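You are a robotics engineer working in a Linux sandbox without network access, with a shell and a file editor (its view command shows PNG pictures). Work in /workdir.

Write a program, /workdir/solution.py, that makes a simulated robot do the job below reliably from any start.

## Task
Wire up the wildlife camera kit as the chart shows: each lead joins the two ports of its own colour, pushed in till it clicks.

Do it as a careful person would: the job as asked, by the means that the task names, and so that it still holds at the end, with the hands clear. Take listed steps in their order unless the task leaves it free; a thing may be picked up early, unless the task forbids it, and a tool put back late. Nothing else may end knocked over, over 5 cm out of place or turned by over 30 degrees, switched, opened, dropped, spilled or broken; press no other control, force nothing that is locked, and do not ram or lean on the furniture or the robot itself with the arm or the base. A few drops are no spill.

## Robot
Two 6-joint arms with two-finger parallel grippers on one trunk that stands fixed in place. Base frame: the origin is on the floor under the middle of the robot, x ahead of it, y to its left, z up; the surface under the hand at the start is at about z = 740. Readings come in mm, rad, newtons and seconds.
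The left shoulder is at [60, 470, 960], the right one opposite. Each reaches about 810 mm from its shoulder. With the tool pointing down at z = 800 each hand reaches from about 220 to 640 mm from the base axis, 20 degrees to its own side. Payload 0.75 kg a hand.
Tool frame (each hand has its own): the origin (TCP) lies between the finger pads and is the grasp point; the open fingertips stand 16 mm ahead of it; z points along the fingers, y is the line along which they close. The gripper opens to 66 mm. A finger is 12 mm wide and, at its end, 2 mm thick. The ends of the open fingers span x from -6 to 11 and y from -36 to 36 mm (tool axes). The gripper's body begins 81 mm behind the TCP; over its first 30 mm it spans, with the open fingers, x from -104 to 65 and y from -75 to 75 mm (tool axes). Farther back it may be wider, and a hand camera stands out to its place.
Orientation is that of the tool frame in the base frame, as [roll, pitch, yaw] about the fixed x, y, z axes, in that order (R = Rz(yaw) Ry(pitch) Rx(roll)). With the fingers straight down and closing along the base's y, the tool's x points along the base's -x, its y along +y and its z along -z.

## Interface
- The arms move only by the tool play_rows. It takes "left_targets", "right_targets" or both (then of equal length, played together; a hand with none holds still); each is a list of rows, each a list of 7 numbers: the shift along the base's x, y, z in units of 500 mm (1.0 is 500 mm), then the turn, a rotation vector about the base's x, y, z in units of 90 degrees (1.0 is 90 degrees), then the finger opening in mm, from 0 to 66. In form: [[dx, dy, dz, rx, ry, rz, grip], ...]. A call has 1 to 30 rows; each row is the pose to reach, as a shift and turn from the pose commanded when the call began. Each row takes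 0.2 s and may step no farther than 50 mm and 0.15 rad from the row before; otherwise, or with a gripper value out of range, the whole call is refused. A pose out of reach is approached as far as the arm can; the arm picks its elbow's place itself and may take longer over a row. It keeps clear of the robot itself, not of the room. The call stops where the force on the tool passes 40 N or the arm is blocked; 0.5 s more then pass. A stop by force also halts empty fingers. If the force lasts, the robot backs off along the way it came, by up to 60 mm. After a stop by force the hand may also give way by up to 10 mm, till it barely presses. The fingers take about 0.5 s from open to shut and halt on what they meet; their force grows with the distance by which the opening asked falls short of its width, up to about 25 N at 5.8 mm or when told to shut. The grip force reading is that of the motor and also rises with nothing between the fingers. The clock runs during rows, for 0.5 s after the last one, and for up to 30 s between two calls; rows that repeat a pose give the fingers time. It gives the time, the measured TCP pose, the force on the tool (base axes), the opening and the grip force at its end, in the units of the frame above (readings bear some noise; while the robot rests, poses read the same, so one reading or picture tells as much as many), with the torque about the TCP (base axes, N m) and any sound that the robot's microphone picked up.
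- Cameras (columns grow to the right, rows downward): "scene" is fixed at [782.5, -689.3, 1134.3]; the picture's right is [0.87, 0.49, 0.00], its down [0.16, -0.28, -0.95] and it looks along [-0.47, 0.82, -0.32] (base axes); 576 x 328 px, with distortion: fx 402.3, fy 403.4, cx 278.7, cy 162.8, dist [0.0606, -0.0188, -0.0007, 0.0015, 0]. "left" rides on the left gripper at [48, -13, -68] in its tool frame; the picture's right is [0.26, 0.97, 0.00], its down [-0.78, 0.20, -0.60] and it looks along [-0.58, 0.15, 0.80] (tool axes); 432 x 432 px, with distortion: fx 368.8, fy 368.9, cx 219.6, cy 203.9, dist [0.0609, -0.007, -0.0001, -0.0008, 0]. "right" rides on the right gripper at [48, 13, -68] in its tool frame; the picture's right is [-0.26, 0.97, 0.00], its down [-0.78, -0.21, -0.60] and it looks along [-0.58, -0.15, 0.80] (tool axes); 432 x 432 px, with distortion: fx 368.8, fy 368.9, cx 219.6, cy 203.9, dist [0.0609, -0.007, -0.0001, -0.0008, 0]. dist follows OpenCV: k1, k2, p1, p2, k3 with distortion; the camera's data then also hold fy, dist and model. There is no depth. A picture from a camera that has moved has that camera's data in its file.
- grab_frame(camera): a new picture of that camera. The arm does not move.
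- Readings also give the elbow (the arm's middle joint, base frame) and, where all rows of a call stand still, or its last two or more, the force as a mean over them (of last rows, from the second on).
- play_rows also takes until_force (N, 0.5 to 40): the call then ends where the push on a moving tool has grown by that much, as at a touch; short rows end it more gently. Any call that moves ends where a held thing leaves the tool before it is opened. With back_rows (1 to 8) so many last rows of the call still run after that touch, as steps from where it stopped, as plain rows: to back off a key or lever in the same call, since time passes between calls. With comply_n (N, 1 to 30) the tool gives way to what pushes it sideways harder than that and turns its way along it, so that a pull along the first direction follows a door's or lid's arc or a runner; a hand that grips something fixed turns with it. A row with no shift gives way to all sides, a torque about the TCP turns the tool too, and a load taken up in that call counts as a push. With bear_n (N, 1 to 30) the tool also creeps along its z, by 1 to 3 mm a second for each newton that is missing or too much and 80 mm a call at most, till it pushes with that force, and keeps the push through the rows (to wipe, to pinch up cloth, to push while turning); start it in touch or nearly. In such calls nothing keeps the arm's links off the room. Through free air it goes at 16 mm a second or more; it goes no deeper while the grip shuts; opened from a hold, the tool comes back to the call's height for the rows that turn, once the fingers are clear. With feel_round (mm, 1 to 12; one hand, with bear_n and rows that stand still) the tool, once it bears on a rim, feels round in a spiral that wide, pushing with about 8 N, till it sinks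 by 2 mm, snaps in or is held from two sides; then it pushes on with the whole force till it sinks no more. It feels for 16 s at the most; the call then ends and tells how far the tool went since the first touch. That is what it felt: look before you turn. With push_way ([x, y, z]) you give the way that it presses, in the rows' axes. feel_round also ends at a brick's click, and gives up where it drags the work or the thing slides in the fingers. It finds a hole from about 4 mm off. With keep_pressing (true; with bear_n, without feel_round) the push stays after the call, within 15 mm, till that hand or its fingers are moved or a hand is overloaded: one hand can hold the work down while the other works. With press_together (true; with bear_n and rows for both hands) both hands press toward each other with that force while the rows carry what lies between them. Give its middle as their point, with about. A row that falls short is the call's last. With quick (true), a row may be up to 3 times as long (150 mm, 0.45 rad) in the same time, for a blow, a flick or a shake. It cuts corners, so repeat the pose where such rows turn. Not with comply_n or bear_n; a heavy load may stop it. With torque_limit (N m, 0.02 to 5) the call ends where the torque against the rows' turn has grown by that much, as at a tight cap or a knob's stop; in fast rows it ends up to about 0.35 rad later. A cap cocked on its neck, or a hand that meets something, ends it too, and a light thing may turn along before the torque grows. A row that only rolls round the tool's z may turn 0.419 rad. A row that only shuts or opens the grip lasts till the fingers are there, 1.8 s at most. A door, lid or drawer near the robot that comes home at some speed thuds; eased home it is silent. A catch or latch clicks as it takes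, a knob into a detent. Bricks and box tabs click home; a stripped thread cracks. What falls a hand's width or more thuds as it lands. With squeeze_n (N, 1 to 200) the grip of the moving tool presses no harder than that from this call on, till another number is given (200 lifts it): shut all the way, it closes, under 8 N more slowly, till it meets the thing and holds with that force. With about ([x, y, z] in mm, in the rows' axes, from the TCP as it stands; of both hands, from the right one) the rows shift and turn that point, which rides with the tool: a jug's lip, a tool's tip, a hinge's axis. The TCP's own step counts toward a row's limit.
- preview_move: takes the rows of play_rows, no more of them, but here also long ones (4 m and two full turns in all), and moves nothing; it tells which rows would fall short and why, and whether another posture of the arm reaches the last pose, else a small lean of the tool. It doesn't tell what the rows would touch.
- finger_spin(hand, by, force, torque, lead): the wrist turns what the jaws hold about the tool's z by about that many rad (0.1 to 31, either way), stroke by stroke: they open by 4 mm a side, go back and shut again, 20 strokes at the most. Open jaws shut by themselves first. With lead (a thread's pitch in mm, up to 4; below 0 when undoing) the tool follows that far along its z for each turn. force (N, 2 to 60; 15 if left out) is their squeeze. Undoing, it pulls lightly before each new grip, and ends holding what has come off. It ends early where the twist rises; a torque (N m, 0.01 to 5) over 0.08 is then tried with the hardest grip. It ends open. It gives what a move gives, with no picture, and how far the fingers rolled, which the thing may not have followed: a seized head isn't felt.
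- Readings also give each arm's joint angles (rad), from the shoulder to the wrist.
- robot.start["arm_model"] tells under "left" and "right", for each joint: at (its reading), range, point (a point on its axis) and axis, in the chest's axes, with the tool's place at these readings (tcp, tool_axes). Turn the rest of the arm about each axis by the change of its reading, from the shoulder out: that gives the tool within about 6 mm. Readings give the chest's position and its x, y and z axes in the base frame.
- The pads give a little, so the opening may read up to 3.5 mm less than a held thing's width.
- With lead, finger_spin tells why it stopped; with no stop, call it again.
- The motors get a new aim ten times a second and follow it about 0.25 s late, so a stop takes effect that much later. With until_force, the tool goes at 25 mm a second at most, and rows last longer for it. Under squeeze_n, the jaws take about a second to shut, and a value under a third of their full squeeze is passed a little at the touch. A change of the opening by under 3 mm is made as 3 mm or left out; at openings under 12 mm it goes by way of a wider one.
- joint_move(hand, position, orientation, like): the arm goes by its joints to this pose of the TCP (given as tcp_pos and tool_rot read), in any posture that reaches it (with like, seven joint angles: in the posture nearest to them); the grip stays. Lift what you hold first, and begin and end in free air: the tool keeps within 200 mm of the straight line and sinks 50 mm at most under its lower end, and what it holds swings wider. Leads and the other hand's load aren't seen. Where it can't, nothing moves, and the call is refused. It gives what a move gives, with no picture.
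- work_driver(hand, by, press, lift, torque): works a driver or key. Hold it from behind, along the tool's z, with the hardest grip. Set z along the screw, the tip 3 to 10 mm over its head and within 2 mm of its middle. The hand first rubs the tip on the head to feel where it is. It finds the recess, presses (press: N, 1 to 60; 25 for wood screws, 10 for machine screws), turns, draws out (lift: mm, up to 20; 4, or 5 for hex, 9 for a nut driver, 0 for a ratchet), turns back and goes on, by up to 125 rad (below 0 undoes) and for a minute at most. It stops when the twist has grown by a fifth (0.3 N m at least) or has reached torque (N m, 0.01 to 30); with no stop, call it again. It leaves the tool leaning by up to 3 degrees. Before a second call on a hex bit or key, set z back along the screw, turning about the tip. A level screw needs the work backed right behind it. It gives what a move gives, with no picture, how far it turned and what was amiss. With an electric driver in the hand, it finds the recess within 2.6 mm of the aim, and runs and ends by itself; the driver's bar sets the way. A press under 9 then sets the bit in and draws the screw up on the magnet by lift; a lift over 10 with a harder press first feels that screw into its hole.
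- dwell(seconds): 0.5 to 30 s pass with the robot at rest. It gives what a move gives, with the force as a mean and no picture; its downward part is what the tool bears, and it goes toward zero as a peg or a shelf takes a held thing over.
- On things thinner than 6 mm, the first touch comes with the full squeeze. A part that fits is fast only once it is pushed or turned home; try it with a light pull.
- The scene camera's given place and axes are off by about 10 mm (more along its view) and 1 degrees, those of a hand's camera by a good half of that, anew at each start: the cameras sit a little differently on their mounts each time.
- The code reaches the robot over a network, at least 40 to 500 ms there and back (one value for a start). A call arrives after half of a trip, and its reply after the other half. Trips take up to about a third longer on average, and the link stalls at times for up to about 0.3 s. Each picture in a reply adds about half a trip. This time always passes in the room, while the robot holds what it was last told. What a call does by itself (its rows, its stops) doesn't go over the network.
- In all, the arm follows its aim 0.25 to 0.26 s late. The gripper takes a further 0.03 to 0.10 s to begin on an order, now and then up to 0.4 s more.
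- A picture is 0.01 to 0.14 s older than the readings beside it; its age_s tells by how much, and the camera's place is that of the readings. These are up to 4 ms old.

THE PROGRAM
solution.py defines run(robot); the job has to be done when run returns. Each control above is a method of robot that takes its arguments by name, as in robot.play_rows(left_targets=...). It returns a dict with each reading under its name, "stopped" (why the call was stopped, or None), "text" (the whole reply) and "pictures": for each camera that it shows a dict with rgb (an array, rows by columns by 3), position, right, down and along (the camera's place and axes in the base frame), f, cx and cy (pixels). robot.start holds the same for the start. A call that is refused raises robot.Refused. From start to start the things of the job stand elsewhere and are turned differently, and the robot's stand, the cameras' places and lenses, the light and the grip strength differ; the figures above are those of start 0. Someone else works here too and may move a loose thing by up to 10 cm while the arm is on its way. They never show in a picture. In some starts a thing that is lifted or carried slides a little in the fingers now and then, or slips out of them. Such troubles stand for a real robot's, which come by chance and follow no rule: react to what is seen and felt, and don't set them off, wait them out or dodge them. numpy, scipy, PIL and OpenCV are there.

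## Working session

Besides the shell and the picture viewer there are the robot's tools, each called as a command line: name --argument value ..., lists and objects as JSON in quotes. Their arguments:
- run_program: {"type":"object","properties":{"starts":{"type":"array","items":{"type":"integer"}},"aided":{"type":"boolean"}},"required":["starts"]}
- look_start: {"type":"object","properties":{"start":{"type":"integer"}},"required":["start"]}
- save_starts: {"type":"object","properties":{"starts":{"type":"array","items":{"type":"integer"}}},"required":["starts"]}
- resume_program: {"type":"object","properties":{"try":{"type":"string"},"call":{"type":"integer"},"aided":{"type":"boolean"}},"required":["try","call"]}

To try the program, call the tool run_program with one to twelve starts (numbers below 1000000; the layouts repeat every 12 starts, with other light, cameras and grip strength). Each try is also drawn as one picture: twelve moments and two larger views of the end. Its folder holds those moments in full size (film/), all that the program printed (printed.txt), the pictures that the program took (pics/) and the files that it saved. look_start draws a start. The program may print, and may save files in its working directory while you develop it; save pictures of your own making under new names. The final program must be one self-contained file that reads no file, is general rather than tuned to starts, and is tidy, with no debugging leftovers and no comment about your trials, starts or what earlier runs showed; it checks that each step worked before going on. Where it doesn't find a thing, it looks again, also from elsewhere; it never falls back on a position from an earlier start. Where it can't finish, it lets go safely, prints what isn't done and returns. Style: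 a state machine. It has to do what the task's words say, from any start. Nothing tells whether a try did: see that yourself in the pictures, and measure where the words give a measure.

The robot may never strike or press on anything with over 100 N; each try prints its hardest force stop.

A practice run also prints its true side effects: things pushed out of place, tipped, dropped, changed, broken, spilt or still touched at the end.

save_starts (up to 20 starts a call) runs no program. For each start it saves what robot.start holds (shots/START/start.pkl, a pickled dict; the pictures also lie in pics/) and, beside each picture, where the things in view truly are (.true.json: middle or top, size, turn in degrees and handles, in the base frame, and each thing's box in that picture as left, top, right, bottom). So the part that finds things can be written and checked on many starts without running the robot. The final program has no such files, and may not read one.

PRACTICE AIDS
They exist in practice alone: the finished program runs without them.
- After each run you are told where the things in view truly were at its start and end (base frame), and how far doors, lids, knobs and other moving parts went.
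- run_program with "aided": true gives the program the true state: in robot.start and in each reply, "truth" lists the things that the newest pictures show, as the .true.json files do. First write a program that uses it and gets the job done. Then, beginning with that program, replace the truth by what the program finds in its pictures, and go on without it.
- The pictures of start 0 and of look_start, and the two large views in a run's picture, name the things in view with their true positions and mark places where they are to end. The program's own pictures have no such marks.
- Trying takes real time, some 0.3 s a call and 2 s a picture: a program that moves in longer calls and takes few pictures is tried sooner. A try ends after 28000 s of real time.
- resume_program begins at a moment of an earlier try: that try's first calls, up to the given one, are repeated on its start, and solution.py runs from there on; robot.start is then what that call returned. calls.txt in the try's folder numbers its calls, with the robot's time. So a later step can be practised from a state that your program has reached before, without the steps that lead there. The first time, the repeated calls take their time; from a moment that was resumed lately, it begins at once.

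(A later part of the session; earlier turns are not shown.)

```bash
cd /workdir && ls dev/RESUME; cat src/30_hand.py src/40_site.py
```

```text
# -------------------------------------------------------------------------------------- arms

JOINTS = [0, 1, 3, 4, 5, 6]  # the readings hold a seventh, fixed joint
JOINT_STIFFNESS = np.array([72.0, 240.0, 227.0, 78.0, 100.0, 20.0])  # N m per rad
MOST_LAG = 0.125  # of the first joint behind its command; with more the arm counts as blocked
SIDE_PUSH = 0.35  # the share of a push that may go sideways to relieve that joint
HAND_LENGTH = 200.0  # from the wrist to the TCP


class Setback(Exception):
    """A step did not work out."""


class NoWay(Setback):
    """A hand cannot get to a pose; it has not moved."""


class Chain:
    """The kinematics of one arm."""

    def __init__(self, start, side):
        model, chest = start["arm_model"][side], np.round(start["chest position"])
        self.rest = np.array(model["at"])[JOINTS]
        self.points = np.array(model["point"])[JOINTS] + chest
        self.axes = unit(np.array(model["axis"])[JOINTS])
        self.tool = Pose(model["tcp"] + chest, squared_up(np.transpose(model["tool_axes"])))
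        self.shoulder = self.points[1]
        self.mirror = -np.sign(self.axes[0, 2])  # the arms' joints turn opposite ways
        self.ranges = np.array(model["range"])[JOINTS]
        self.low, self.high = self.limits(np.zeros(6))
        stretched = self.pose(np.where(np.arange(6) == 2, self.low, self.rest))
        self.reach = distance(stretched([0, 0, -HAND_LENGTH]), self.shoulder)

    def limits(self, offsets):
        """The least and the most angles, given by how much the true ones exceed the readings."""
        low = self.ranges[:, 0] + np.maximum(offsets, 0) + 0.03
        low[[2, 4]] = 0.42, 0.26  # short of the straight elbow and the straight wrist
        return low, self.ranges[:, 1] + np.minimum(offsets, 0) - 0.03

    def forward(self, q):
        """The tool's pose, and a point and the direction of each joint's axis."""
        p, R, points, axes = np.zeros(3), np.eye(3), [], []
        for point, axis, angle in zip(self.points, self.axes, q - self.rest):
            points.append(p + R @ point)
            axes.append(R @ axis)
            R = R @ turn(axis * angle)
            p = points[-1] - R @ point
        return Pose(p, R) @ self.tool, np.array(points), np.array(axes)

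    def pose(self, q):
        return self.forward(q)[0]

    def jacobian(self, q, point):
        _, points, axes = self.forward(q)
        return np.vstack([np.cross(axes, point - points).T, axes.T])

    def solve(self, pose, q):
        """The joint angles near q that come closest to a pose, and by how much they miss it."""
        weights = np.repeat([1.0, HAND_LENGTH], 3)
        for _ in range(20):
            now = self.pose(q)
            error = now.way_to(pose) * weights
            if np.linalg.norm(error) < 0.02:
                break
            slope = self.jacobian(q, now.p) * weights[:, None]
            step = np.linalg.solve(slope.T @ slope + 4 * np.eye(6), slope.T @ error)
            q = q + step * min(1.0, 0.5 / np.abs(step).max())
        return q, np.linalg.norm(error)

    def inverse(self, pose, q=None):
        """The joint angles for a pose, near q or in the usual posture; None if there are none."""
        wrist = pose([0, 0, -HAND_LENGTH]) - self.shoulder
        if np.linalg.norm(wrist) > self.reach + 3:
            return None
        if q is None:
            bearing = math.atan2(wrist[1], wrist[0])
            first, last = self.mirror * np.array([-bearing, wrap(pose.heading - bearing)])
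            q, miss = self.solve(pose, np.array([first, 0.5, 1.3, 0.0, 1.2, last]))
            q = wrap(q)
        else:
            q, miss = self.solve(pose, q)
        return q if miss < 0.1 and (q > self.low).all() and (q < self.high).all() else None

    def heading(self, q):
        """The tool's heading, unwound: the last joint does not turn all the way round."""
        rough = self.mirror * (q[5] - q[0] + q[3])
        return rough + wrap(self.pose(q).heading - rough)

    def leeway(self, q):
        """Roughly how far a pose with these joint angles may be off and still be reached."""
        if q is None:
            return -math.inf
        slack = np.r_[np.delete(q - self.low, 2), self.high - q].min()
        return min(self.reach - distance(self.pose(q)([0, 0, -HAND_LENGTH]), self.shoulder), 200 * slack) - 2

    def within_reach(self, pose):
        """The pose, drawn in toward the shoulder as far as it takes to reach it."""
        inward = unit((self.shoulder - pose.p) * [1, 1, 0])
        drawn = (pose.moved(length * inward) for length in range(0, 160, 10))
        return next((near for near in drawn if self.leeway(self.inverse(near)) > 0), pose)

    def route(self, q, goal, stride=25.0):
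        """Joint angles from q to a pose, on the straight way if the arm can follow it."""
        origin, end = self.pose(q), self.inverse(goal)
        if end is None:
            return None
        swing = self.heading(end) - self.heading(q)
        lean = turn_of(level(-swing) @ goal.R @ origin.R.T)
        length = max(distance(goal.p, origin.p), 280 * math.hypot(swing, np.linalg.norm(lean)),
                     180 * np.abs(end - q).max(), 1)
        shares = np.linspace(0, 1, math.ceil(length / stride) + 1)[1:]
        route = [q]
        for t in shares:
            between = Pose(origin.p + t * (goal.p - origin.p), level(t * swing) @ turn(t * lean) @ origin.R)
            route.append(self.inverse(between, route[-1]))
            if route[-1] is None or np.abs(route[-1] - route[-2]).max() > 0.3:
                return [q + share * (end - q) for share in shares]
        return route[1:]

    def lead(self, q, sense):
        """By how much a command must lead each joint against weight and friction."""
        tool, points, axes = self.forward(q)
        masses = ((0.91, points[2]), (0.45, points[4]), (0.85, tool([-8, 0, -95])))
        load = sum(np.cross(at - points[1], -9.81e-3 * mass * UP) @ axes[1] for mass, at in masses)
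        sag = np.array([0, -5 - 1.7 * load, -8.5, 0, 0, 0])
        friction = np.array([2.5, 3.5 + 1.4 * abs(load), 7, 2, 2.5, 2.5])
        return (sag + friction * sense) / 1000

    def strain(self, q, point, force):
        """By how much a command must lead each of the soft joints to push at a point."""
        return self.jacobian(q, point)[:3].T @ force / (1000 * JOINT_STIFFNESS)

    def most_push(self, point, way):
        """The hardest level push that the first joint allows at a point."""
        arm = (point - self.points[0]) * [1, 1, 0]
        lever = abs(np.cross(arm, way)[2]) - SIDE_PUSH * abs(arm @ way)
        return 1000 * JOINT_STIFFNESS[0] * MOST_LAG / max(lever, 1)


class Hand:
    """One arm with its gripper and camera. Its poses are calibrated ones, not the readings."""

    def __init__(self, robot, side):
        self.robot, self.side = robot, side
        self.chain = Chain(robot.start, side)
        self.opening = 66.0
        self.offsets = np.zeros(6)  # true minus read joint angles
        self.mount_error = np.zeros(6)
        self.bloom = 0.25
        self.clicked = False
        self.take(robot.start)
        self.aim = self.read_pose  # the pose last commanded
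        self.read_mount = self.read_pose.inverse() @ View(robot.start["pictures"][side]).pose
        self.sense = np.zeros(6)  # the way in which each joint moved last
        self.trim = np.zeros(6)  # the lead that the joints need beyond the model's
        self.in_step = False  # whether the commanded pose is known exactly

    def listen(self, reply):
        self.clicked |= any(sound in str(reply.get("heard")) for sound in ("snap", "click"))

    def take(self, reply):
        def read(name):
            return np.array(reply[f"{self.side}_{name}"], float)

        self.read_pose = Pose(read("tcp_pos"), Rotation.from_euler("xyz", read("tool_rot")).as_matrix())
        self.read_q = self.chain.solve(self.read_pose, read("joint angles")[JOINTS])[0]
        self.force, self.width = read("contact_force"), float(read("width"))
        self.listen(reply)

    @property
    def q(self):
        return self.read_q + self.offsets

    @property
    def pose(self):
        return self.chain.pose(self.q)

    @property
    def mount(self):
        return self.read_mount.moved(self.mount_error[:3], self.mount_error[3:])

    def correct(self, step):
        """Adds to the errors of the joints, of the camera's mount and of its colour edges."""
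        self.offsets, self.mount_error = self.offsets + step[:6], self.mount_error + step[6:12]
        self.bloom += step[12]
        self.chain.low, self.chain.high = self.chain.limits(self.offsets)

    def place(self, view):
        """Gives a view of this hand's camera its calibrated pose."""
        view.tool = self.chain.pose(view.read_q + self.offsets)
        view.pose, view.bloom = view.tool @ self.mount, self.bloom

    def look(self):
        reply = self.robot.grab_frame(camera=self.side)
        self.listen(reply)
        view = View(reply["pictures"][self.side])
        view.hand, view.read_q = self, self.read_q
        self.place(view)
        return view

    def send(self, commands):
        """Commands joint angles, as rows of tool poses; tells why the arm stopped, if it did."""
        aims = [self.aim]
        for command in commands:
            way = aims[-1].way_to(self.chain.pose(command - self.offsets))
            count = math.ceil(max(1, np.linalg.norm(way[:3]) / 48, np.linalg.norm(way[3:]) / 0.14))
            aims += [aims[-1].moved(t * way[:3], t * way[3:]) for t in np.arange(1, count + 1) / count]
        aims = aims[1:] + aims[-1:]
        return next(filter(None, (self.play(aims[k:k + 30]) for k in range(0, len(aims), 30))), None)

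    def play(self, aims):
        rows = [[*(self.aim.way_to(aim) / np.repeat([500, math.pi / 2], 3)).tolist(), float(self.opening)]
                for aim in aims]
        return self.note_move(self.robot.play_rows(**{f"{self.side}_targets": rows}), aims[-1])

    def note_move(self, reply, aim):
        self.take(reply)
        self.aim = aim
        if reply["stopped"]:
            # The robot then holds the pose that it has got to, against the weight of the arm.
            self.aim = self.chain.pose(self.read_q + 0.8 * self.chain.lead(self.q, 0))
            self.in_step = False
        return reply["stopped"]

    def follow(self, route, free=True):
        """Moves along joint angles; in free air it learns by how much each joint trails."""
        last, commands = self.q, []
        self.trim *= math.exp(-np.abs(route[-1] - last).max() / 0.3)
        for q in route:
            self.sense = np.where(np.abs(q - last) > 0.0012, np.sign(q - last), self.sense)
            commands.append(q + self.chain.lead(q, self.sense) + self.trim)
            last = q
        stopped = self.send(commands)
        if stopped:
            raise Setback(f"the {self.side} hand was stopped: {stopped}")
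        if free:
            self.trim = np.clip(self.trim + 0.55 * np.clip(last - self.q, -0.015, 0.015), -0.03, 0.03)

    def go(self, goal, free=True):
        route = self.chain.route(self.q, goal)
        if route is None:
            raise NoWay(f"the {self.side} hand cannot reach its goal")
        self.follow(route, free)

    def settle(self, goal, tolerance):
        """Goes to a pose in free air, and again while it comes to rest off it."""
        for _ in range(4):
            self.go(goal)
            if distance(self.pose.p, goal.p) < tolerance:
                break

    def press(self, goal, point, force):
        """Leans toward a pose close by while pushing at a point; tells why it stopped, if it did."""
        now, q = self.q, self.chain.solve(goal, self.q)[0]
        self.sense = np.clip((q - now) / 0.002, -1, 1)
        ahead, aside = (self.chain.strain(q, point, push) for push in (force, np.cross(UP, force)))
        lag = q - now + self.chain.lead(q, self.sense) + self.trim + ahead
        if abs(lag[0]) > MOST_LAG:
            # Pushing sideways adds friction, which pays only as far as it relieves the first joint.
            share = SIDE_PUSH * min(1.0, abs(aside[0] / ahead[0]))
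            lag -= aside * np.clip((lag[0] - math.copysign(MOST_LAG, lag[0])) / aside[0], -share, share)
            lag[0] = np.clip(lag[0], -MOST_LAG, MOST_LAG)
        return self.send([now + lag])

    def relax(self):
        self.press(self.pose, self.pose.p, np.zeros(3))

    def grip(self, opening):
        self.opening = opening
        self.play([self.aim] * 3)

    def swing_to(self, goal):
        """Goes to a pose in free air by its joints, which also makes the commanded pose known."""
        q = self.chain.inverse(goal) - self.offsets
        aim = self.chain.pose(q)
        reply = self.robot.joint_move(hand=self.side, position=aim.p.tolist(),
                                      orientation=Rotation.from_matrix(aim.R).as_euler("xyz").tolist(),
                                      like=np.insert(q, 2, 0.0).tolist())
        self.in_step = True
        self.trim = np.zeros(6)
        self.note_move(reply, aim)


# ------------------------------------------------------------------- ports and calibration

VIEW_SLACK = np.repeat([2.0, 0.005], 3)  # what the calibration leaves open in a single view
HAND_SIGMAS = np.r_[0.015, 0.015, 0.02, 0.035, 0.035, 0.035, [7.0] * 3, [0.009] * 3, 0.2]


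class Port:
    def __init__(self, colour, p):
        self.colour, self.p = colour, p
        self.sightings = 0
        self.plug = None  # the pose of the plug that is in it, in the port's frame
        self.clicked = False
        self.bottomed = False  # whether that plug has ever been all the way in


class Site:
    """The row of ports. It is estimated together with the errors of both arms and cameras."""

    def __init__(self, hands, origin, yaw):
        self.hands, self.origin, self.yaw = hands, origin, yaw
        self.ports, self.views, self.fingers = [], [], []

    @classmethod
    def from_rings(cls, hands, rings):
        """The row that most of the ring middles lie along, or None if too few agree."""
        rings, best = np.array(rings).reshape(-1, 3), []
        for a, b in itertools.combinations(rings, 2):
            if distance(a, b) > 200:
                near = rings[np.abs((rings - a) @ unit(np.cross(b - a, UP))) < 25]
                best = max(best, near, key=len)
        if len(best) < 4:
            return None
        origin = best.mean(0)
        normal = np.linalg.svd(best[:, :2] - origin[:2])[2][1]
        normal *= np.sign(normal @ origin[:2])
        return cls(hands, origin, math.atan2(normal[1], normal[0]))

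    @property
    def frame(self):
        """On the table under the ports: x into the devices, y along the row."""
        return Pose(self.origin, level(self.yaw)).at_height(TABLE_Z)

    @property
    def row(self):
        return [port for colour in COLOURS for port in self.ports_of(colour)]

    @property
    def complete(self):
        return all(sorted(map(self.in_recorder, self.ports_of(colour))) == [False, True] for colour in COLOURS)

    def in_recorder(self, port):
        return any(0 < distance(port.p, other.p) < 70 for other in self.row)

    def pose_of(self, port):
        return Pose(port.p, level(self.yaw))

    def ports_of(self, colour):
        """The two best seen ports of a colour, the left one first."""
        own = sorted((p for p in self.ports if p.colour == colour), key=lambda p: -p.sightings)
        return sorted(own[:2], key=lambda port: -self.frame.local(port.p)[1])

    def add_view(self, view):
        """Notes the rings that a view shows."""
        view.rings, view.slack = [], np.zeros(6)
        for colour in COLOURS:
            for middle in find_rings(view, colour):
                if abs(self.frame.local(middle)[0]) > 45:
                    continue
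                fit = fit_outline(view, view.strength(colour), ring_outline,
                                  Pose(middle, level(self.yaw)), [30, 30, 30, 0.001, 0.1, 0.15])
                if not fit or fit.share < 0.9 or fit.rms > 0.3 or abs(fit.pose.p[2] - PORT_Z) > 35:
                    continue
                port = next((p for p in self.ports
                             if p.colour == colour and distance(p.p, middle) < 70), None)
                if port is None:
                    port = Port(colour, middle)
                    self.ports.append(port)
                port.sightings += 1
                view.rings.append((port, fit.edges))
        if view.rings:
            self.views.append(view)

    def add_fingers(self, views):
        """Finds the open fingers in views of one hand, which ties its camera to its fingertips."""
        hand, view = views[0].hand, copy.copy(views[0])
        light = np.percentile([v.rgb.max(2) for v in views], 80, axis=0).astype(np.float32)
        dark = np.maximum(cv2.blur(cv2.dilate(light, np.ones((25, 25))), (9, 9)) - light, 0)
        view.pose, view.bloom, outline = hand.read_mount, 0.0, finger_outline(hand.width)
        _, guess = best_shift(view, -np.log(light + 10), outline, Pose(), grid(*[range(-20, 21, 2)] * 3), 5)
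        fit = fit_outline(view, dark, outline, guess, [8, 8, 8, 0.009, 0.009, 0.009], (12, 8, 5, 3, 3))
        if fit and len(fit.edges.points) >= 18:
            self.fingers.append((view, fit.edges))
            hand.mount_error[:3] = -fit.pose.p
            return True
        return False

    def adjust(self, rounds=6):
        """Bundle adjustment over all views so far."""
        count = 28 + 3 * len(self.ports)
        for _ in range(rounds):
            matrix, vector, slacks = np.zeros((count, count)), np.zeros(count), []
            for slope, error in self.prior_terms(count):
                matrix += slope.T @ slope
                vector += slope.T @ error
            for view in self.views:
                slope, own, error = self.view_terms(view, count)
                inverse = np.linalg.inv(own.T @ own + np.diag(VIEW_SLACK ** -2))
                link, pull = own.T @ slope, own.T @ error + view.slack / VIEW_SLACK ** 2
                matrix += slope.T @ slope - link.T @ inverse @ link
                vector += slope.T @ error - link.T @ inverse @ pull
                slacks.append((view, inverse @ link, inverse @ pull))
            step = -np.linalg.solve(matrix, vector)
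            for view, link, pull in slacks:
                view.slack = view.slack - pull - link @ step
            for hand, part in zip(self.hands, step[:26].reshape(2, 13)):
                hand.correct(part)
            self.origin = self.origin + step[27] * self.frame.R[:, 0]
            self.yaw += step[26]
            for port, part in zip(self.ports, step[28:].reshape(-1, 3)):
                port.p = port.p + part
        self.merge_twins()

    def merge_twins(self):
        """A port that was first seen far off its place may have been noted twice."""
        for port, twin in itertools.combinations(list(self.ports), 2):
            if port.colour == twin.colour and distance(port.p, twin.p) < 35 and {port, twin} <= set(self.ports):
                port.sightings += twin.sightings
                self.ports.remove(twin)
                for view in self.views:
                    view.rings = [(port if seen is twin else seen, edges) for seen, edges in view.rings]

    def prior_terms(self, count):
        """Weighted slopes and errors of what is known without the rings."""
        columns, frame = np.eye(count), self.frame
        for k, hand in enumerate(self.hands):
            values = np.r_[hand.offsets, hand.mount_error, hand.bloom - 0.25]
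            yield columns[13 * k:13 * k + 13] / HAND_SIGMAS[:, None], values / HAND_SIGMAS
        for view, edges in self.fingers:
            view.pose, first = view.hand.mount, 13 * self.hands.index(view.hand) + 6
            error, gradient = view.misfit(edges.points, edges)
            slope = -np.hstack([gradient, np.cross(edges.points - view.pose.p, gradient)])
            yield slope @ columns[first:first + 6] / 0.7, error / 0.7
        yield columns[26:28] * [[1], [0.01]], np.zeros(2)
        for k, port in enumerate(self.ports):
            own, (depth, side, _) = columns[28 + 3 * k:31 + 3 * k], frame.local(port.p)
            slope = [frame.R[:, 0] @ own + side * columns[26] - columns[27], own[2], 0.01 * frame.R[:, 1] @ own]
            weight = 2.0 / (1 + depth ** 2 / 100 + (port.p[2] - PORT_Z) ** 2 / 100)
            yield weight * np.array(slope), weight * np.array([depth, port.p[2] - PORT_Z, 0])

    def view_terms(self, view, count):
        """Weighted slopes (by the shared and by the view's own unknowns) and errors of one view."""
        hand, first = view.hand, 13 * self.hands.index(view.hand)
        hand.place(view)
        view.pose = view.pose.moved(view.slack[:3], view.slack[3:])
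        by_hand = np.hstack([hand.chain.jacobian(view.read_q + hand.offsets, view.pose.p),
                             np.kron(np.eye(2), view.tool.R)])
        terms = []
        for port, edges in view.rings:
            points = self.pose_of(port)(edges.points)
            error, gradient = view.misfit(points, edges)
            own = -np.hstack([gradient, np.cross(points - view.pose.p, gradient)])
            slope, column = np.zeros((len(error), count)), 28 + 3 * self.ports.index(port)
            slope[:, first:first + 13] = np.column_stack([own @ by_hand, np.ones_like(error)])
            slope[:, 26] = np.cross(points - port.p, gradient)[:, 2]
            slope[:, column:column + 3] = gradient
            weight = 1 / math.sqrt(0.4 ** 2 + np.mean(error ** 2))
            terms.append((weight * slope, weight * own, weight * error))
        return [np.concatenate(part) for part in zip(*terms)]

ls: cannot access 'dev/RESUME': No such file or directory
```

```bash
cd /workdir && cat src/50_room.py; sed -n 1,200p src/55_plans.py
```

```text
# --------------------------------------------------------------------------------- clearance

PLATE_X, PLATE_Z = 175.5, 836.0  # front edge and top of the plate that carries the arms
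CARRY_Z = TABLE_Z + 75.0  # a TCP this high is clear of the leads, also of those plugged in

# The slabs of each device, about its port: from depth, height to depth, height; width, thickness.
DEVICES = {"yellow": [(0, 32, 60, 32, 76, 64), (1, 72, 72, 110, 112, 5)],
           "red": [(0, 36.5, 85, 36.5, 66, 73)],
           "blue": [(0, 31, 60, 31, 76, 62), (22, 62, 62, 111, 100, 10)],
           "green": [(0, 60, 60, 60, 76, 120), (-10, 121, 70, 121, 86, 6)]}
RECORDER_SLAB = (0, 33, 120, 33, 54, 66)
UNKNOWN_ROW_SLAB = (-20, 65, 140, 65, 2000, 130)
CHART_SLAB = (130, 135, 500, 135, 2000, 270)

# A lead that is plugged in at one end lets the hand that holds it get no farther from there.
Tether = namedtuple("Tether", "anchor length")


def loft(*sections):
    """Points on the skin between cross sections (z, least x, most x, least y, most y)."""
    def spaced(first, last):
        return np.linspace(first, last, math.ceil(np.abs(np.subtract(last, first)).max() / 10) + 1)

    return np.concatenate([part for a, b in zip(sections, sections[1:]) for z, x0, x1, y0, y1 in spaced(a, b)
                           for part in (grid(spaced(x0, x1), (y0, y1), [z]), grid((x0, x1), spaced(y0, y1), [z]))])


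@functools.lru_cache(maxsize=None)
def hand_points(side, opening):
    """Points on the fingers, their rail, the cameras and the wrist, in the tool frame."""
    finger = loft((16, -1.3, 8.6, 0, 2), (-40, -22, 21, 0, 25), (-52, -28, 25, 0, 27), (-76, -22, 19, 0, 27))
    finger += [0, max(opening, 2 * BODY[1]) / 2, 0]
    camera = (-22, -4) if side == "left" else (4, 22)
    return np.concatenate([finger, finger * [1, -1, 1],
                           loft((-77, -27, 17, -75, 75), (-102, -27, 17, -75, 75)),
                           loft((-66, 43, 60, *camera), (-86, 43, 60, *camera)),
                           loft((-88, -42, -27, -20, 20), (-95, -104, -27, -22, 22), (-140, -104, -35, -22, 22)),
                           loft((-102, -35, 35, -35, 35), (-HAND_LENGTH, -35, 35, -35, 35))[::3]])


def plate_gap(points):
    beyond = np.column_stack([points[:, 0] - PLATE_X, points[:, 2] - PLATE_Z])
    return np.min(np.linalg.norm(np.maximum(beyond, 0), axis=1) + np.minimum(beyond.max(1), 0))


class Room:
    """What a hand must keep clear of, and the ways around it."""

    def __init__(self, site, busy_port=None, tether=None):
        self.site, self.tether, self.boxes = site, tether, []
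        self.add_slab(site.frame, *CHART_SLAB)
        if not site.complete:
            self.add_slab(site.frame, *UNKNOWN_ROW_SLAB)
        for port in site.row:
            for slab in [RECORDER_SLAB] if site.in_recorder(port) else DEVICES[port.colour]:
                self.add_slab(site.pose_of(port).at_height(TABLE_Z), *slab)
            if port.plug and port is not busy_port:
                self.boxes.append((site.pose_of(port) @ port.plug.stepped([-5, 0, 0]), BODY + [5, 0, 0]))

    def add_slab(self, frame, x0, z0, x1, z1, width, thickness):
        pose = frame.stepped([(x0 + x1) / 2, 0, (z0 + z1) / 2], [0, -math.atan2(z1 - z0, x1 - x0), 0])
        self.boxes.append((pose, np.array([math.hypot(x1 - x0, z1 - z0), width, thickness]) / 2))

    def gap(self, points):
        """The least distance of points from the devices, the chart and the plate."""
        least, middle = plate_gap(points), points.mean(0)
        radius = distance(points, middle).max()
        for pose, half in self.boxes:
            if np.linalg.norm(np.maximum(np.abs(pose.local(middle)) - half, 0)) - radius < min(least, 40):
                beyond = np.abs(pose.local(points)) - half
                gaps = np.linalg.norm(np.maximum(beyond, 0), axis=1) + np.minimum(beyond.max(1), 0)
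                least = min(least, gaps.min())
        return least

    def margin(self, hand, q, opening, load=NO_POINTS):
        """How much room a hand has, with points of its load, at these joint angles."""
        own, tool = hand_points(hand.side, round(opening)), hand.chain.pose(q)
        points = tool(np.concatenate([own, load]))
        # The robot refuses poses that by its own readings would touch the plate.
        as_read = plate_gap(hand.chain.pose(q - hand.offsets)(own)) + 2
        slack = self.tether.length - distance(tool.p, self.tether.anchor) + 10 if self.tether else math.inf
        return min(self.gap(points), as_read, points[:, 2].min() - TABLE_Z + 15, slack)

    def margin_at(self, hand, tool, opening, load=NO_POINTS):
        """The same for a pose; nothing if the arm does not reach it."""
        q = hand.chain.inverse(tool)
        return -math.inf if q is None else self.margin(hand, q, opening, load)

    def leeway(self, hand, tool, opening, load=NO_POINTS):
        """How far a pose may be off before the hand touches something or no longer reaches it."""
        q = hand.chain.inverse(tool)
        reach = hand.chain.leeway(q)
        return reach if reach < 0 else min(2 * reach, self.margin(hand, q, opening, load))

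    def clearing(self, pose):
        """The pose, moved level to the open part of the table."""
        inward = self.site.frame.R[:, 0]
        for _ in range(8):
            pose = pose.moved(-max(0, self.site.frame.local(pose.p)[0] + 100) * inward)
            pose = pose.moved([max(0, PLATE_X + 110 - pose.p[0]), 0, 0])
        return pose

    def ways(self, now, goal):
        """Lists of poses that lead to a goal, the plainest first."""
        if min(now.p[2], goal.p[2]) > CARRY_Z - 5 or distance(now.p[:2], goal.p[:2]) < 30:
            yield [goal]
        for height in CARRY_Z + np.array([0, 45, 95, 150]):
            up, over = (pose.at_height(max(height, pose.p[2])) for pose in (now, goal))
            yield [up, over, goal]
            yield [up, self.clearing(up), self.clearing(over), over, goal]
            yield [self.clearing(up), self.clearing(over), goal]

    def route(self, hand, goal, load=NO_POINTS):
        """Joint angles along the first way to a goal that is clear, or else the clearest."""
        best_lack, best = math.inf, None
        for *vias, _ in self.ways(hand.pose, goal):
            route = [hand.q]
            for pose in [*map(hand.chain.within_reach, vias), goal]:
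                leg = hand.chain.route(route[-1], pose, 25 if len(load) else 36)
                if leg is None:
                    break
                route += leg + leg[-1:] if np.abs(leg[-1] - route[-1]).max() > 0.004 else []
            else:
                lack = self.lack(hand, np.array(route), load)
                if lack < best_lack:
                    best_lack, best = lack, route
                if lack <= 0:
                    break
        if best_lack > 10:
            raise NoWay(f"the {hand.side} hand finds no clear way")
        return best

    def lack(self, hand, route, load):
        """By how much a route is too tight; near its ends it may be as tight as they are."""
        steps = np.concatenate([np.linspace(a, b, 2, endpoint=False) for a, b in zip(route, route[1:])]
                               + [route[-1:]])
        opening = max(hand.opening, hand.width)
        margins = np.array([self.margin(hand, q, opening, load) for q in steps])
        places = np.array([hand.chain.pose(q).p for q in steps])
        wanted = np.minimum(*(margins[end] - 1.5 + 0.12 * distance(places, places[end]) for end in (0, -1)))
        return np.max(np.minimum(wanted, 18) - margins)

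    def viewpoint(self, hand, aim, length, postures):
        """The first pose, out of (heading, tilt) pairs, from which a hand can look at a point."""
        for heading, tilt in postures:
            camera = Pose(R=tool_axes(heading, tilt)) @ hand.mount
            tool = Pose(aim - camera([0, 0, length]), tool_axes(heading, tilt))
            sight = np.linspace(aim, tool(hand.mount.p), 20)
            if plate_gap(sight) > 20 and self.leeway(hand, tool, 66) > 25:
                return tool
        return None


# ---------------------------------------------------------------------------------- planning

PAD = np.array([3.0, 0.0, 9.0])  # where the fingers bear on a plug, in the tool frame
TIP_HEIGHT = 3.0  # of the fingertips over the underside of a plug
BODY_GAP = 25.0  # between the fingers as they come down over a plug
CABLE_GAP = 17.0  # and over a cable
HOVER = 42.0
LEAST_MARGIN = 2.0
STIFF_LENGTH = 70.0  # a plug this near to where its cable is held turns with the fingers
MOST_PUSH = 30.0  # N
TAIL = grid((-25, -33), (-3, 3), [0])  # the boot and the stiff end of the cable

# Ways of holding a plug to push it in: the fingers' tilt, their place along the body, the cost.
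GRIPS = sorted(((math.radians(tilt), along, cost + 0.06 * abs(along + 3))
                for tilt, cost in ((20, 0), (10, 0.3), (30, 0.5), (0, 0.9), (39, 1.6), (46, 2.6))
                for along in (-3, -8, 3, 9)), key=lambda grip: grip[2])
# By how much the hand may be rolled and skewed against a lying plug, which the fingers then set square.
TWISTS = np.radians(((0, 0), (8, 0), (-8, 0), (0, 14), (0, -14), (16, 0), (-16, 0)))
# Ways of entering a port: the roll about the pin, the slant of the first touch, and the cost.
ENTRIES = sorted(((math.radians(roll), math.radians(slant), 0.04 * abs(roll) + 0.1 * abs(slant))
                  for roll in range(-45, 46, 15) for slant in (0, 15, -15)), key=lambda entry: entry[2])

Entry = namedtuple("Entry", "roll slant cost")
End = namedtuple("End", "plug ports")  # a loose plug and the ports that it may go to
# The handle is the frame of a plug or of a stretch of cable, and the grip is the tool in that
# frame. The goal is a port, or the pose in which the handle is to be put down.
Plan = namedtuple("Plan", "hand handle grip goal cost tether", defaults=[None])


def opening_for(grip, gap):
    """The opening that leaves this gap across a handle, which may lie askew between the fingers."""
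    skew = abs(grip.R[0, 1])
    return (gap + 10 * skew) / math.sqrt(1 - skew ** 2)


def fingertips(grip, gap):
    half = opening_for(grip, gap) / 2
    return grip(grid((-1.3, 8.6), (-half, half), [16]))


@functools.lru_cache(maxsize=None)
def grip_pose(tilt, along, roll=0.0, skew=0.0, height=TIP_HEIGHT):
    """The tool in the frame of a plug that it grips."""
    tool = Pose(R=turn([roll, 0, 0]) @ tool_axes(skew, tilt))
    lowest = height - 6 * abs(roll) - BODY[2]
    return tool.moved([along - tool(PAD)[0], -tool(PAD)[1], lowest - fingertips(tool, BODY_GAP)[:, 2].min()])


def pinch_pose(tilt, skew):
    """The tool in the frame of a stretch of cable, with its fingertips on the table."""
    tool = Pose(R=tool_axes(skew, tilt))
    tips = fingertips(tool, CABLE_GAP)
    return tool.moved([*-tips.mean(0)[:2], TABLE_Z - CABLE_Z - tips[:, 2].min()])


def squared(grip):
    """A grip after the shut fingers have set the plug or the cable square between them."""
    along, across = unit(grip.R[0] * [1, 0, 1]), [0, np.sign(grip.R[1, 1]), 0]
    return Pose(grip.inverse().p * [1, 0, 1], np.column_stack([along, across, np.cross(along, across)])).inverse()


@functools.lru_cache(maxsize=None)
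def loose_grips(by_cable):
    """The grips for merely moving a lead, each with its cost, the cheapest first."""
    grips = []
    for tilt, half in grid(np.radians((0, 15, -15, 30, -30, 42)), (0, math.pi)):
        cost = abs(tilt - 0.1) + half / 10
        if by_cable:
            grips += [(cost + 1.3 * abs(skew), pinch_pose(tilt, half + skew))
                      for skew in np.radians((0, 25, -25, 45, -45, 60, -60))]
        else:
            grips += [(cost + 4 * abs(roll) + 2.5 * abs(skew) + abs(along + 2) / 20 + (height - TIP_HEIGHT) / 3,
                       grip_pose(tilt, along, roll, half + skew, height))
                      for roll, skew in np.radians(grid((0, 10, -10, 20, -20), (0, 14, -14, 28, -28)))
                      for along, height in grid((-2, -8, 4, 10), (TIP_HEIGHT, 7.0))]
    return sorted(grips, key=lambda pair: pair[0])


def approaches_to_lying(plug, grip, aimed):
    """Tool poses for a grip on a plug that may be tipped, the best first.

    The fingers follow its pitch if they can. They set it flat, unless it stands so far on an edge
    that they would merely clamp it there.
    """
    def rating(tool):
        _, y, z = plug.R.T @ tool.R[:, 1]
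        return abs(wrap(4 * math.atan2(z, y))) / 4 > 0.4, round(abs(tool.R[2, 1] - aimed.R[2, 1]) / 0.22)

    shifts = [shift for shift in (0, 3, -3) if abs(grip(PAD)[0] + shift) < 10.5]
    return sorted((righted(plug, share).stepped([shift, 0, 5 * abs(roll)], [roll, 0, 0]) @ grip
                   for shift, share, roll in grid(shifts, (1, 0.5, 0), (0, 0.22, -0.22, 0.44, -0.44))), key=rating)


def hover_pose(tool, height=HOVER):
    return tool.stepped([0, 0, -height])


def entering(colour, depth, roll, slant=0.0):
    """A plug in its port's frame, with the tip that deep; a slant fades as the pin goes in."""
    slant *= np.clip(1 - depth / (0.35 * PIN[colour]), 0, 1)
    return Pose(R=level(slant)).stepped([depth - BODY[0] - PIN[colour], 0, 0], [roll, 0, 0])


def roll_of(plug):
    return math.atan2(plug.R[2, 1], plug.R[2, 2])


def holding_depth(colour):
    """From this depth on a plug stays in its port without the hand."""
    return 0.55 * PIN[colour]


def tightness(margin):
    return math.inf if margin < LEAST_MARGIN else max(0.0, 20 / (margin + 1) - 1.25)


def winding(hand, tool, heading):
    """By how much a lead is turned so far that it loops, between a pose and an unwound heading."""
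    return max(0.0, abs(hand.chain.heading(hand.chain.inverse(tool)) - heading) - 2.5)


def cheapest(plans):
    return min(filter(None, plans), key=lambda plan: plan.cost, default=None)


def trailed(end, spot, length):
    """An end after the point of its lead that is this far from it has been drawn to a spot."""
    if end is None or distance(end.plug.p, spot) < length + 10:
        return end
    return End(pointing(spot, end.plug.p).stepped([length, 0, 0]).at_height(LYING_Z), end.ports)


class PortPlanner:
    """Chooses hands, grips and postures that reach the ports and keep clear of the plugs in them."""

    def __init__(self, site, hands):
        self.site, self.hands = site, hands
        self.room = Room(site)
        self.known_grips = {}

    def stroke(self, room, hand, port, held, depths, roll, slant=0.0):
        """The leeway of a hand at these depths of its plug, up to the first that is too tight."""
        margins = []
        for depth in depths:
            tool = self.site.pose_of(port) @ entering(port.colour, depth, roll, slant) @ held.inverse()
            margins.append(room.leeway(hand, tool, 0, held(TAIL)))
            if margins[-1] < LEAST_MARGIN:
                break
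        return margins

    def weakness(self, hand, port):
        """By how much a hand falls short of the hardest push that a port may need."""
        return max(0.0, MOST_PUSH - hand.chain.most_push(port.p, self.site.frame.R[:, 0]))

    def entry(self, hand, port, held, limit=math.inf):
        """The best way into a port for a plug held like this, or None."""
        best, pin = Entry(None, None, limit), PIN[port.colour]
        for roll, slant, cost in ENTRIES:
            cost += self.weakness(hand, port) / 3
            if cost >= best.cost:
                break
            depths = (-5, 0.35 * pin, holding_depth(port.colour) + 1, pin)
            margins = self.stroke(self.room, hand, port, held, depths, roll, slant)
            # Where the hand has no room to push the plug home, it takes a second grip.
            cost += min(tightness(min(margins)), tightness(min(margins[:3])) + 4)
            if cost < best.cost:
                best = Entry(roll, slant, cost)
        return best if best.cost < limit else None

    def grips_for(self, port):
        """The hands and grips that serve for a port, each with what it costs more than the best."""
        if port not in self.known_grips:
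            least, found = math.inf, []
            for (tilt, along, cost), hand in itertools.product(GRIPS, self.hands):
                entry = self.entry(hand, port, grip_pose(tilt, along).inverse(), least + 6 - cost)
                if entry:
                    found.append((cost + entry.cost, hand, tilt, along))
                    least = min(least, cost + entry.cost)
            self.known_grips[port] = sorted(((cost - least, *grip) for cost, *grip in found),
                                            key=lambda grip: grip[0])
        return self.known_grips[port]

    def grasp_cost(self, hand, handle, grip, gap=BODY_GAP, room=None):
        room, opening = room or self.room, opening_for(grip, gap)
        margin = room.leeway(hand, handle @ grip, opening)
        if margin >= LEAST_MARGIN:
            margin = min(margin, room.leeway(hand, hover_pose(handle @ grip), opening))
        return tightness(margin - 1)

    def regrip(self, port):
        """The best way to take hold of a plug that is part way in, or None."""
        room, pin, plans = Room(self.site, port), PIN[port.colour], []
        depth = port.plug([BODY[0] + pin, 0, 0])[0]
        depths = np.linspace(min(depth, pin), pin, 5)
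        rolls = [roll for roll in roll_of(port.plug) + np.radians((0, 90, -90)) if abs(roll) < 1]
        for roll, (tilt, along, cost), hand in itertools.product(rolls, GRIPS, self.hands):
            plug = self.site.pose_of(port) @ entering(port.colour, depth, roll)
            grip = grip_pose(tilt, along, height=0.0)
            cost += abs(roll) + self.grasp_cost(hand, plug, grip, room=room)
            if cost < math.inf:
```

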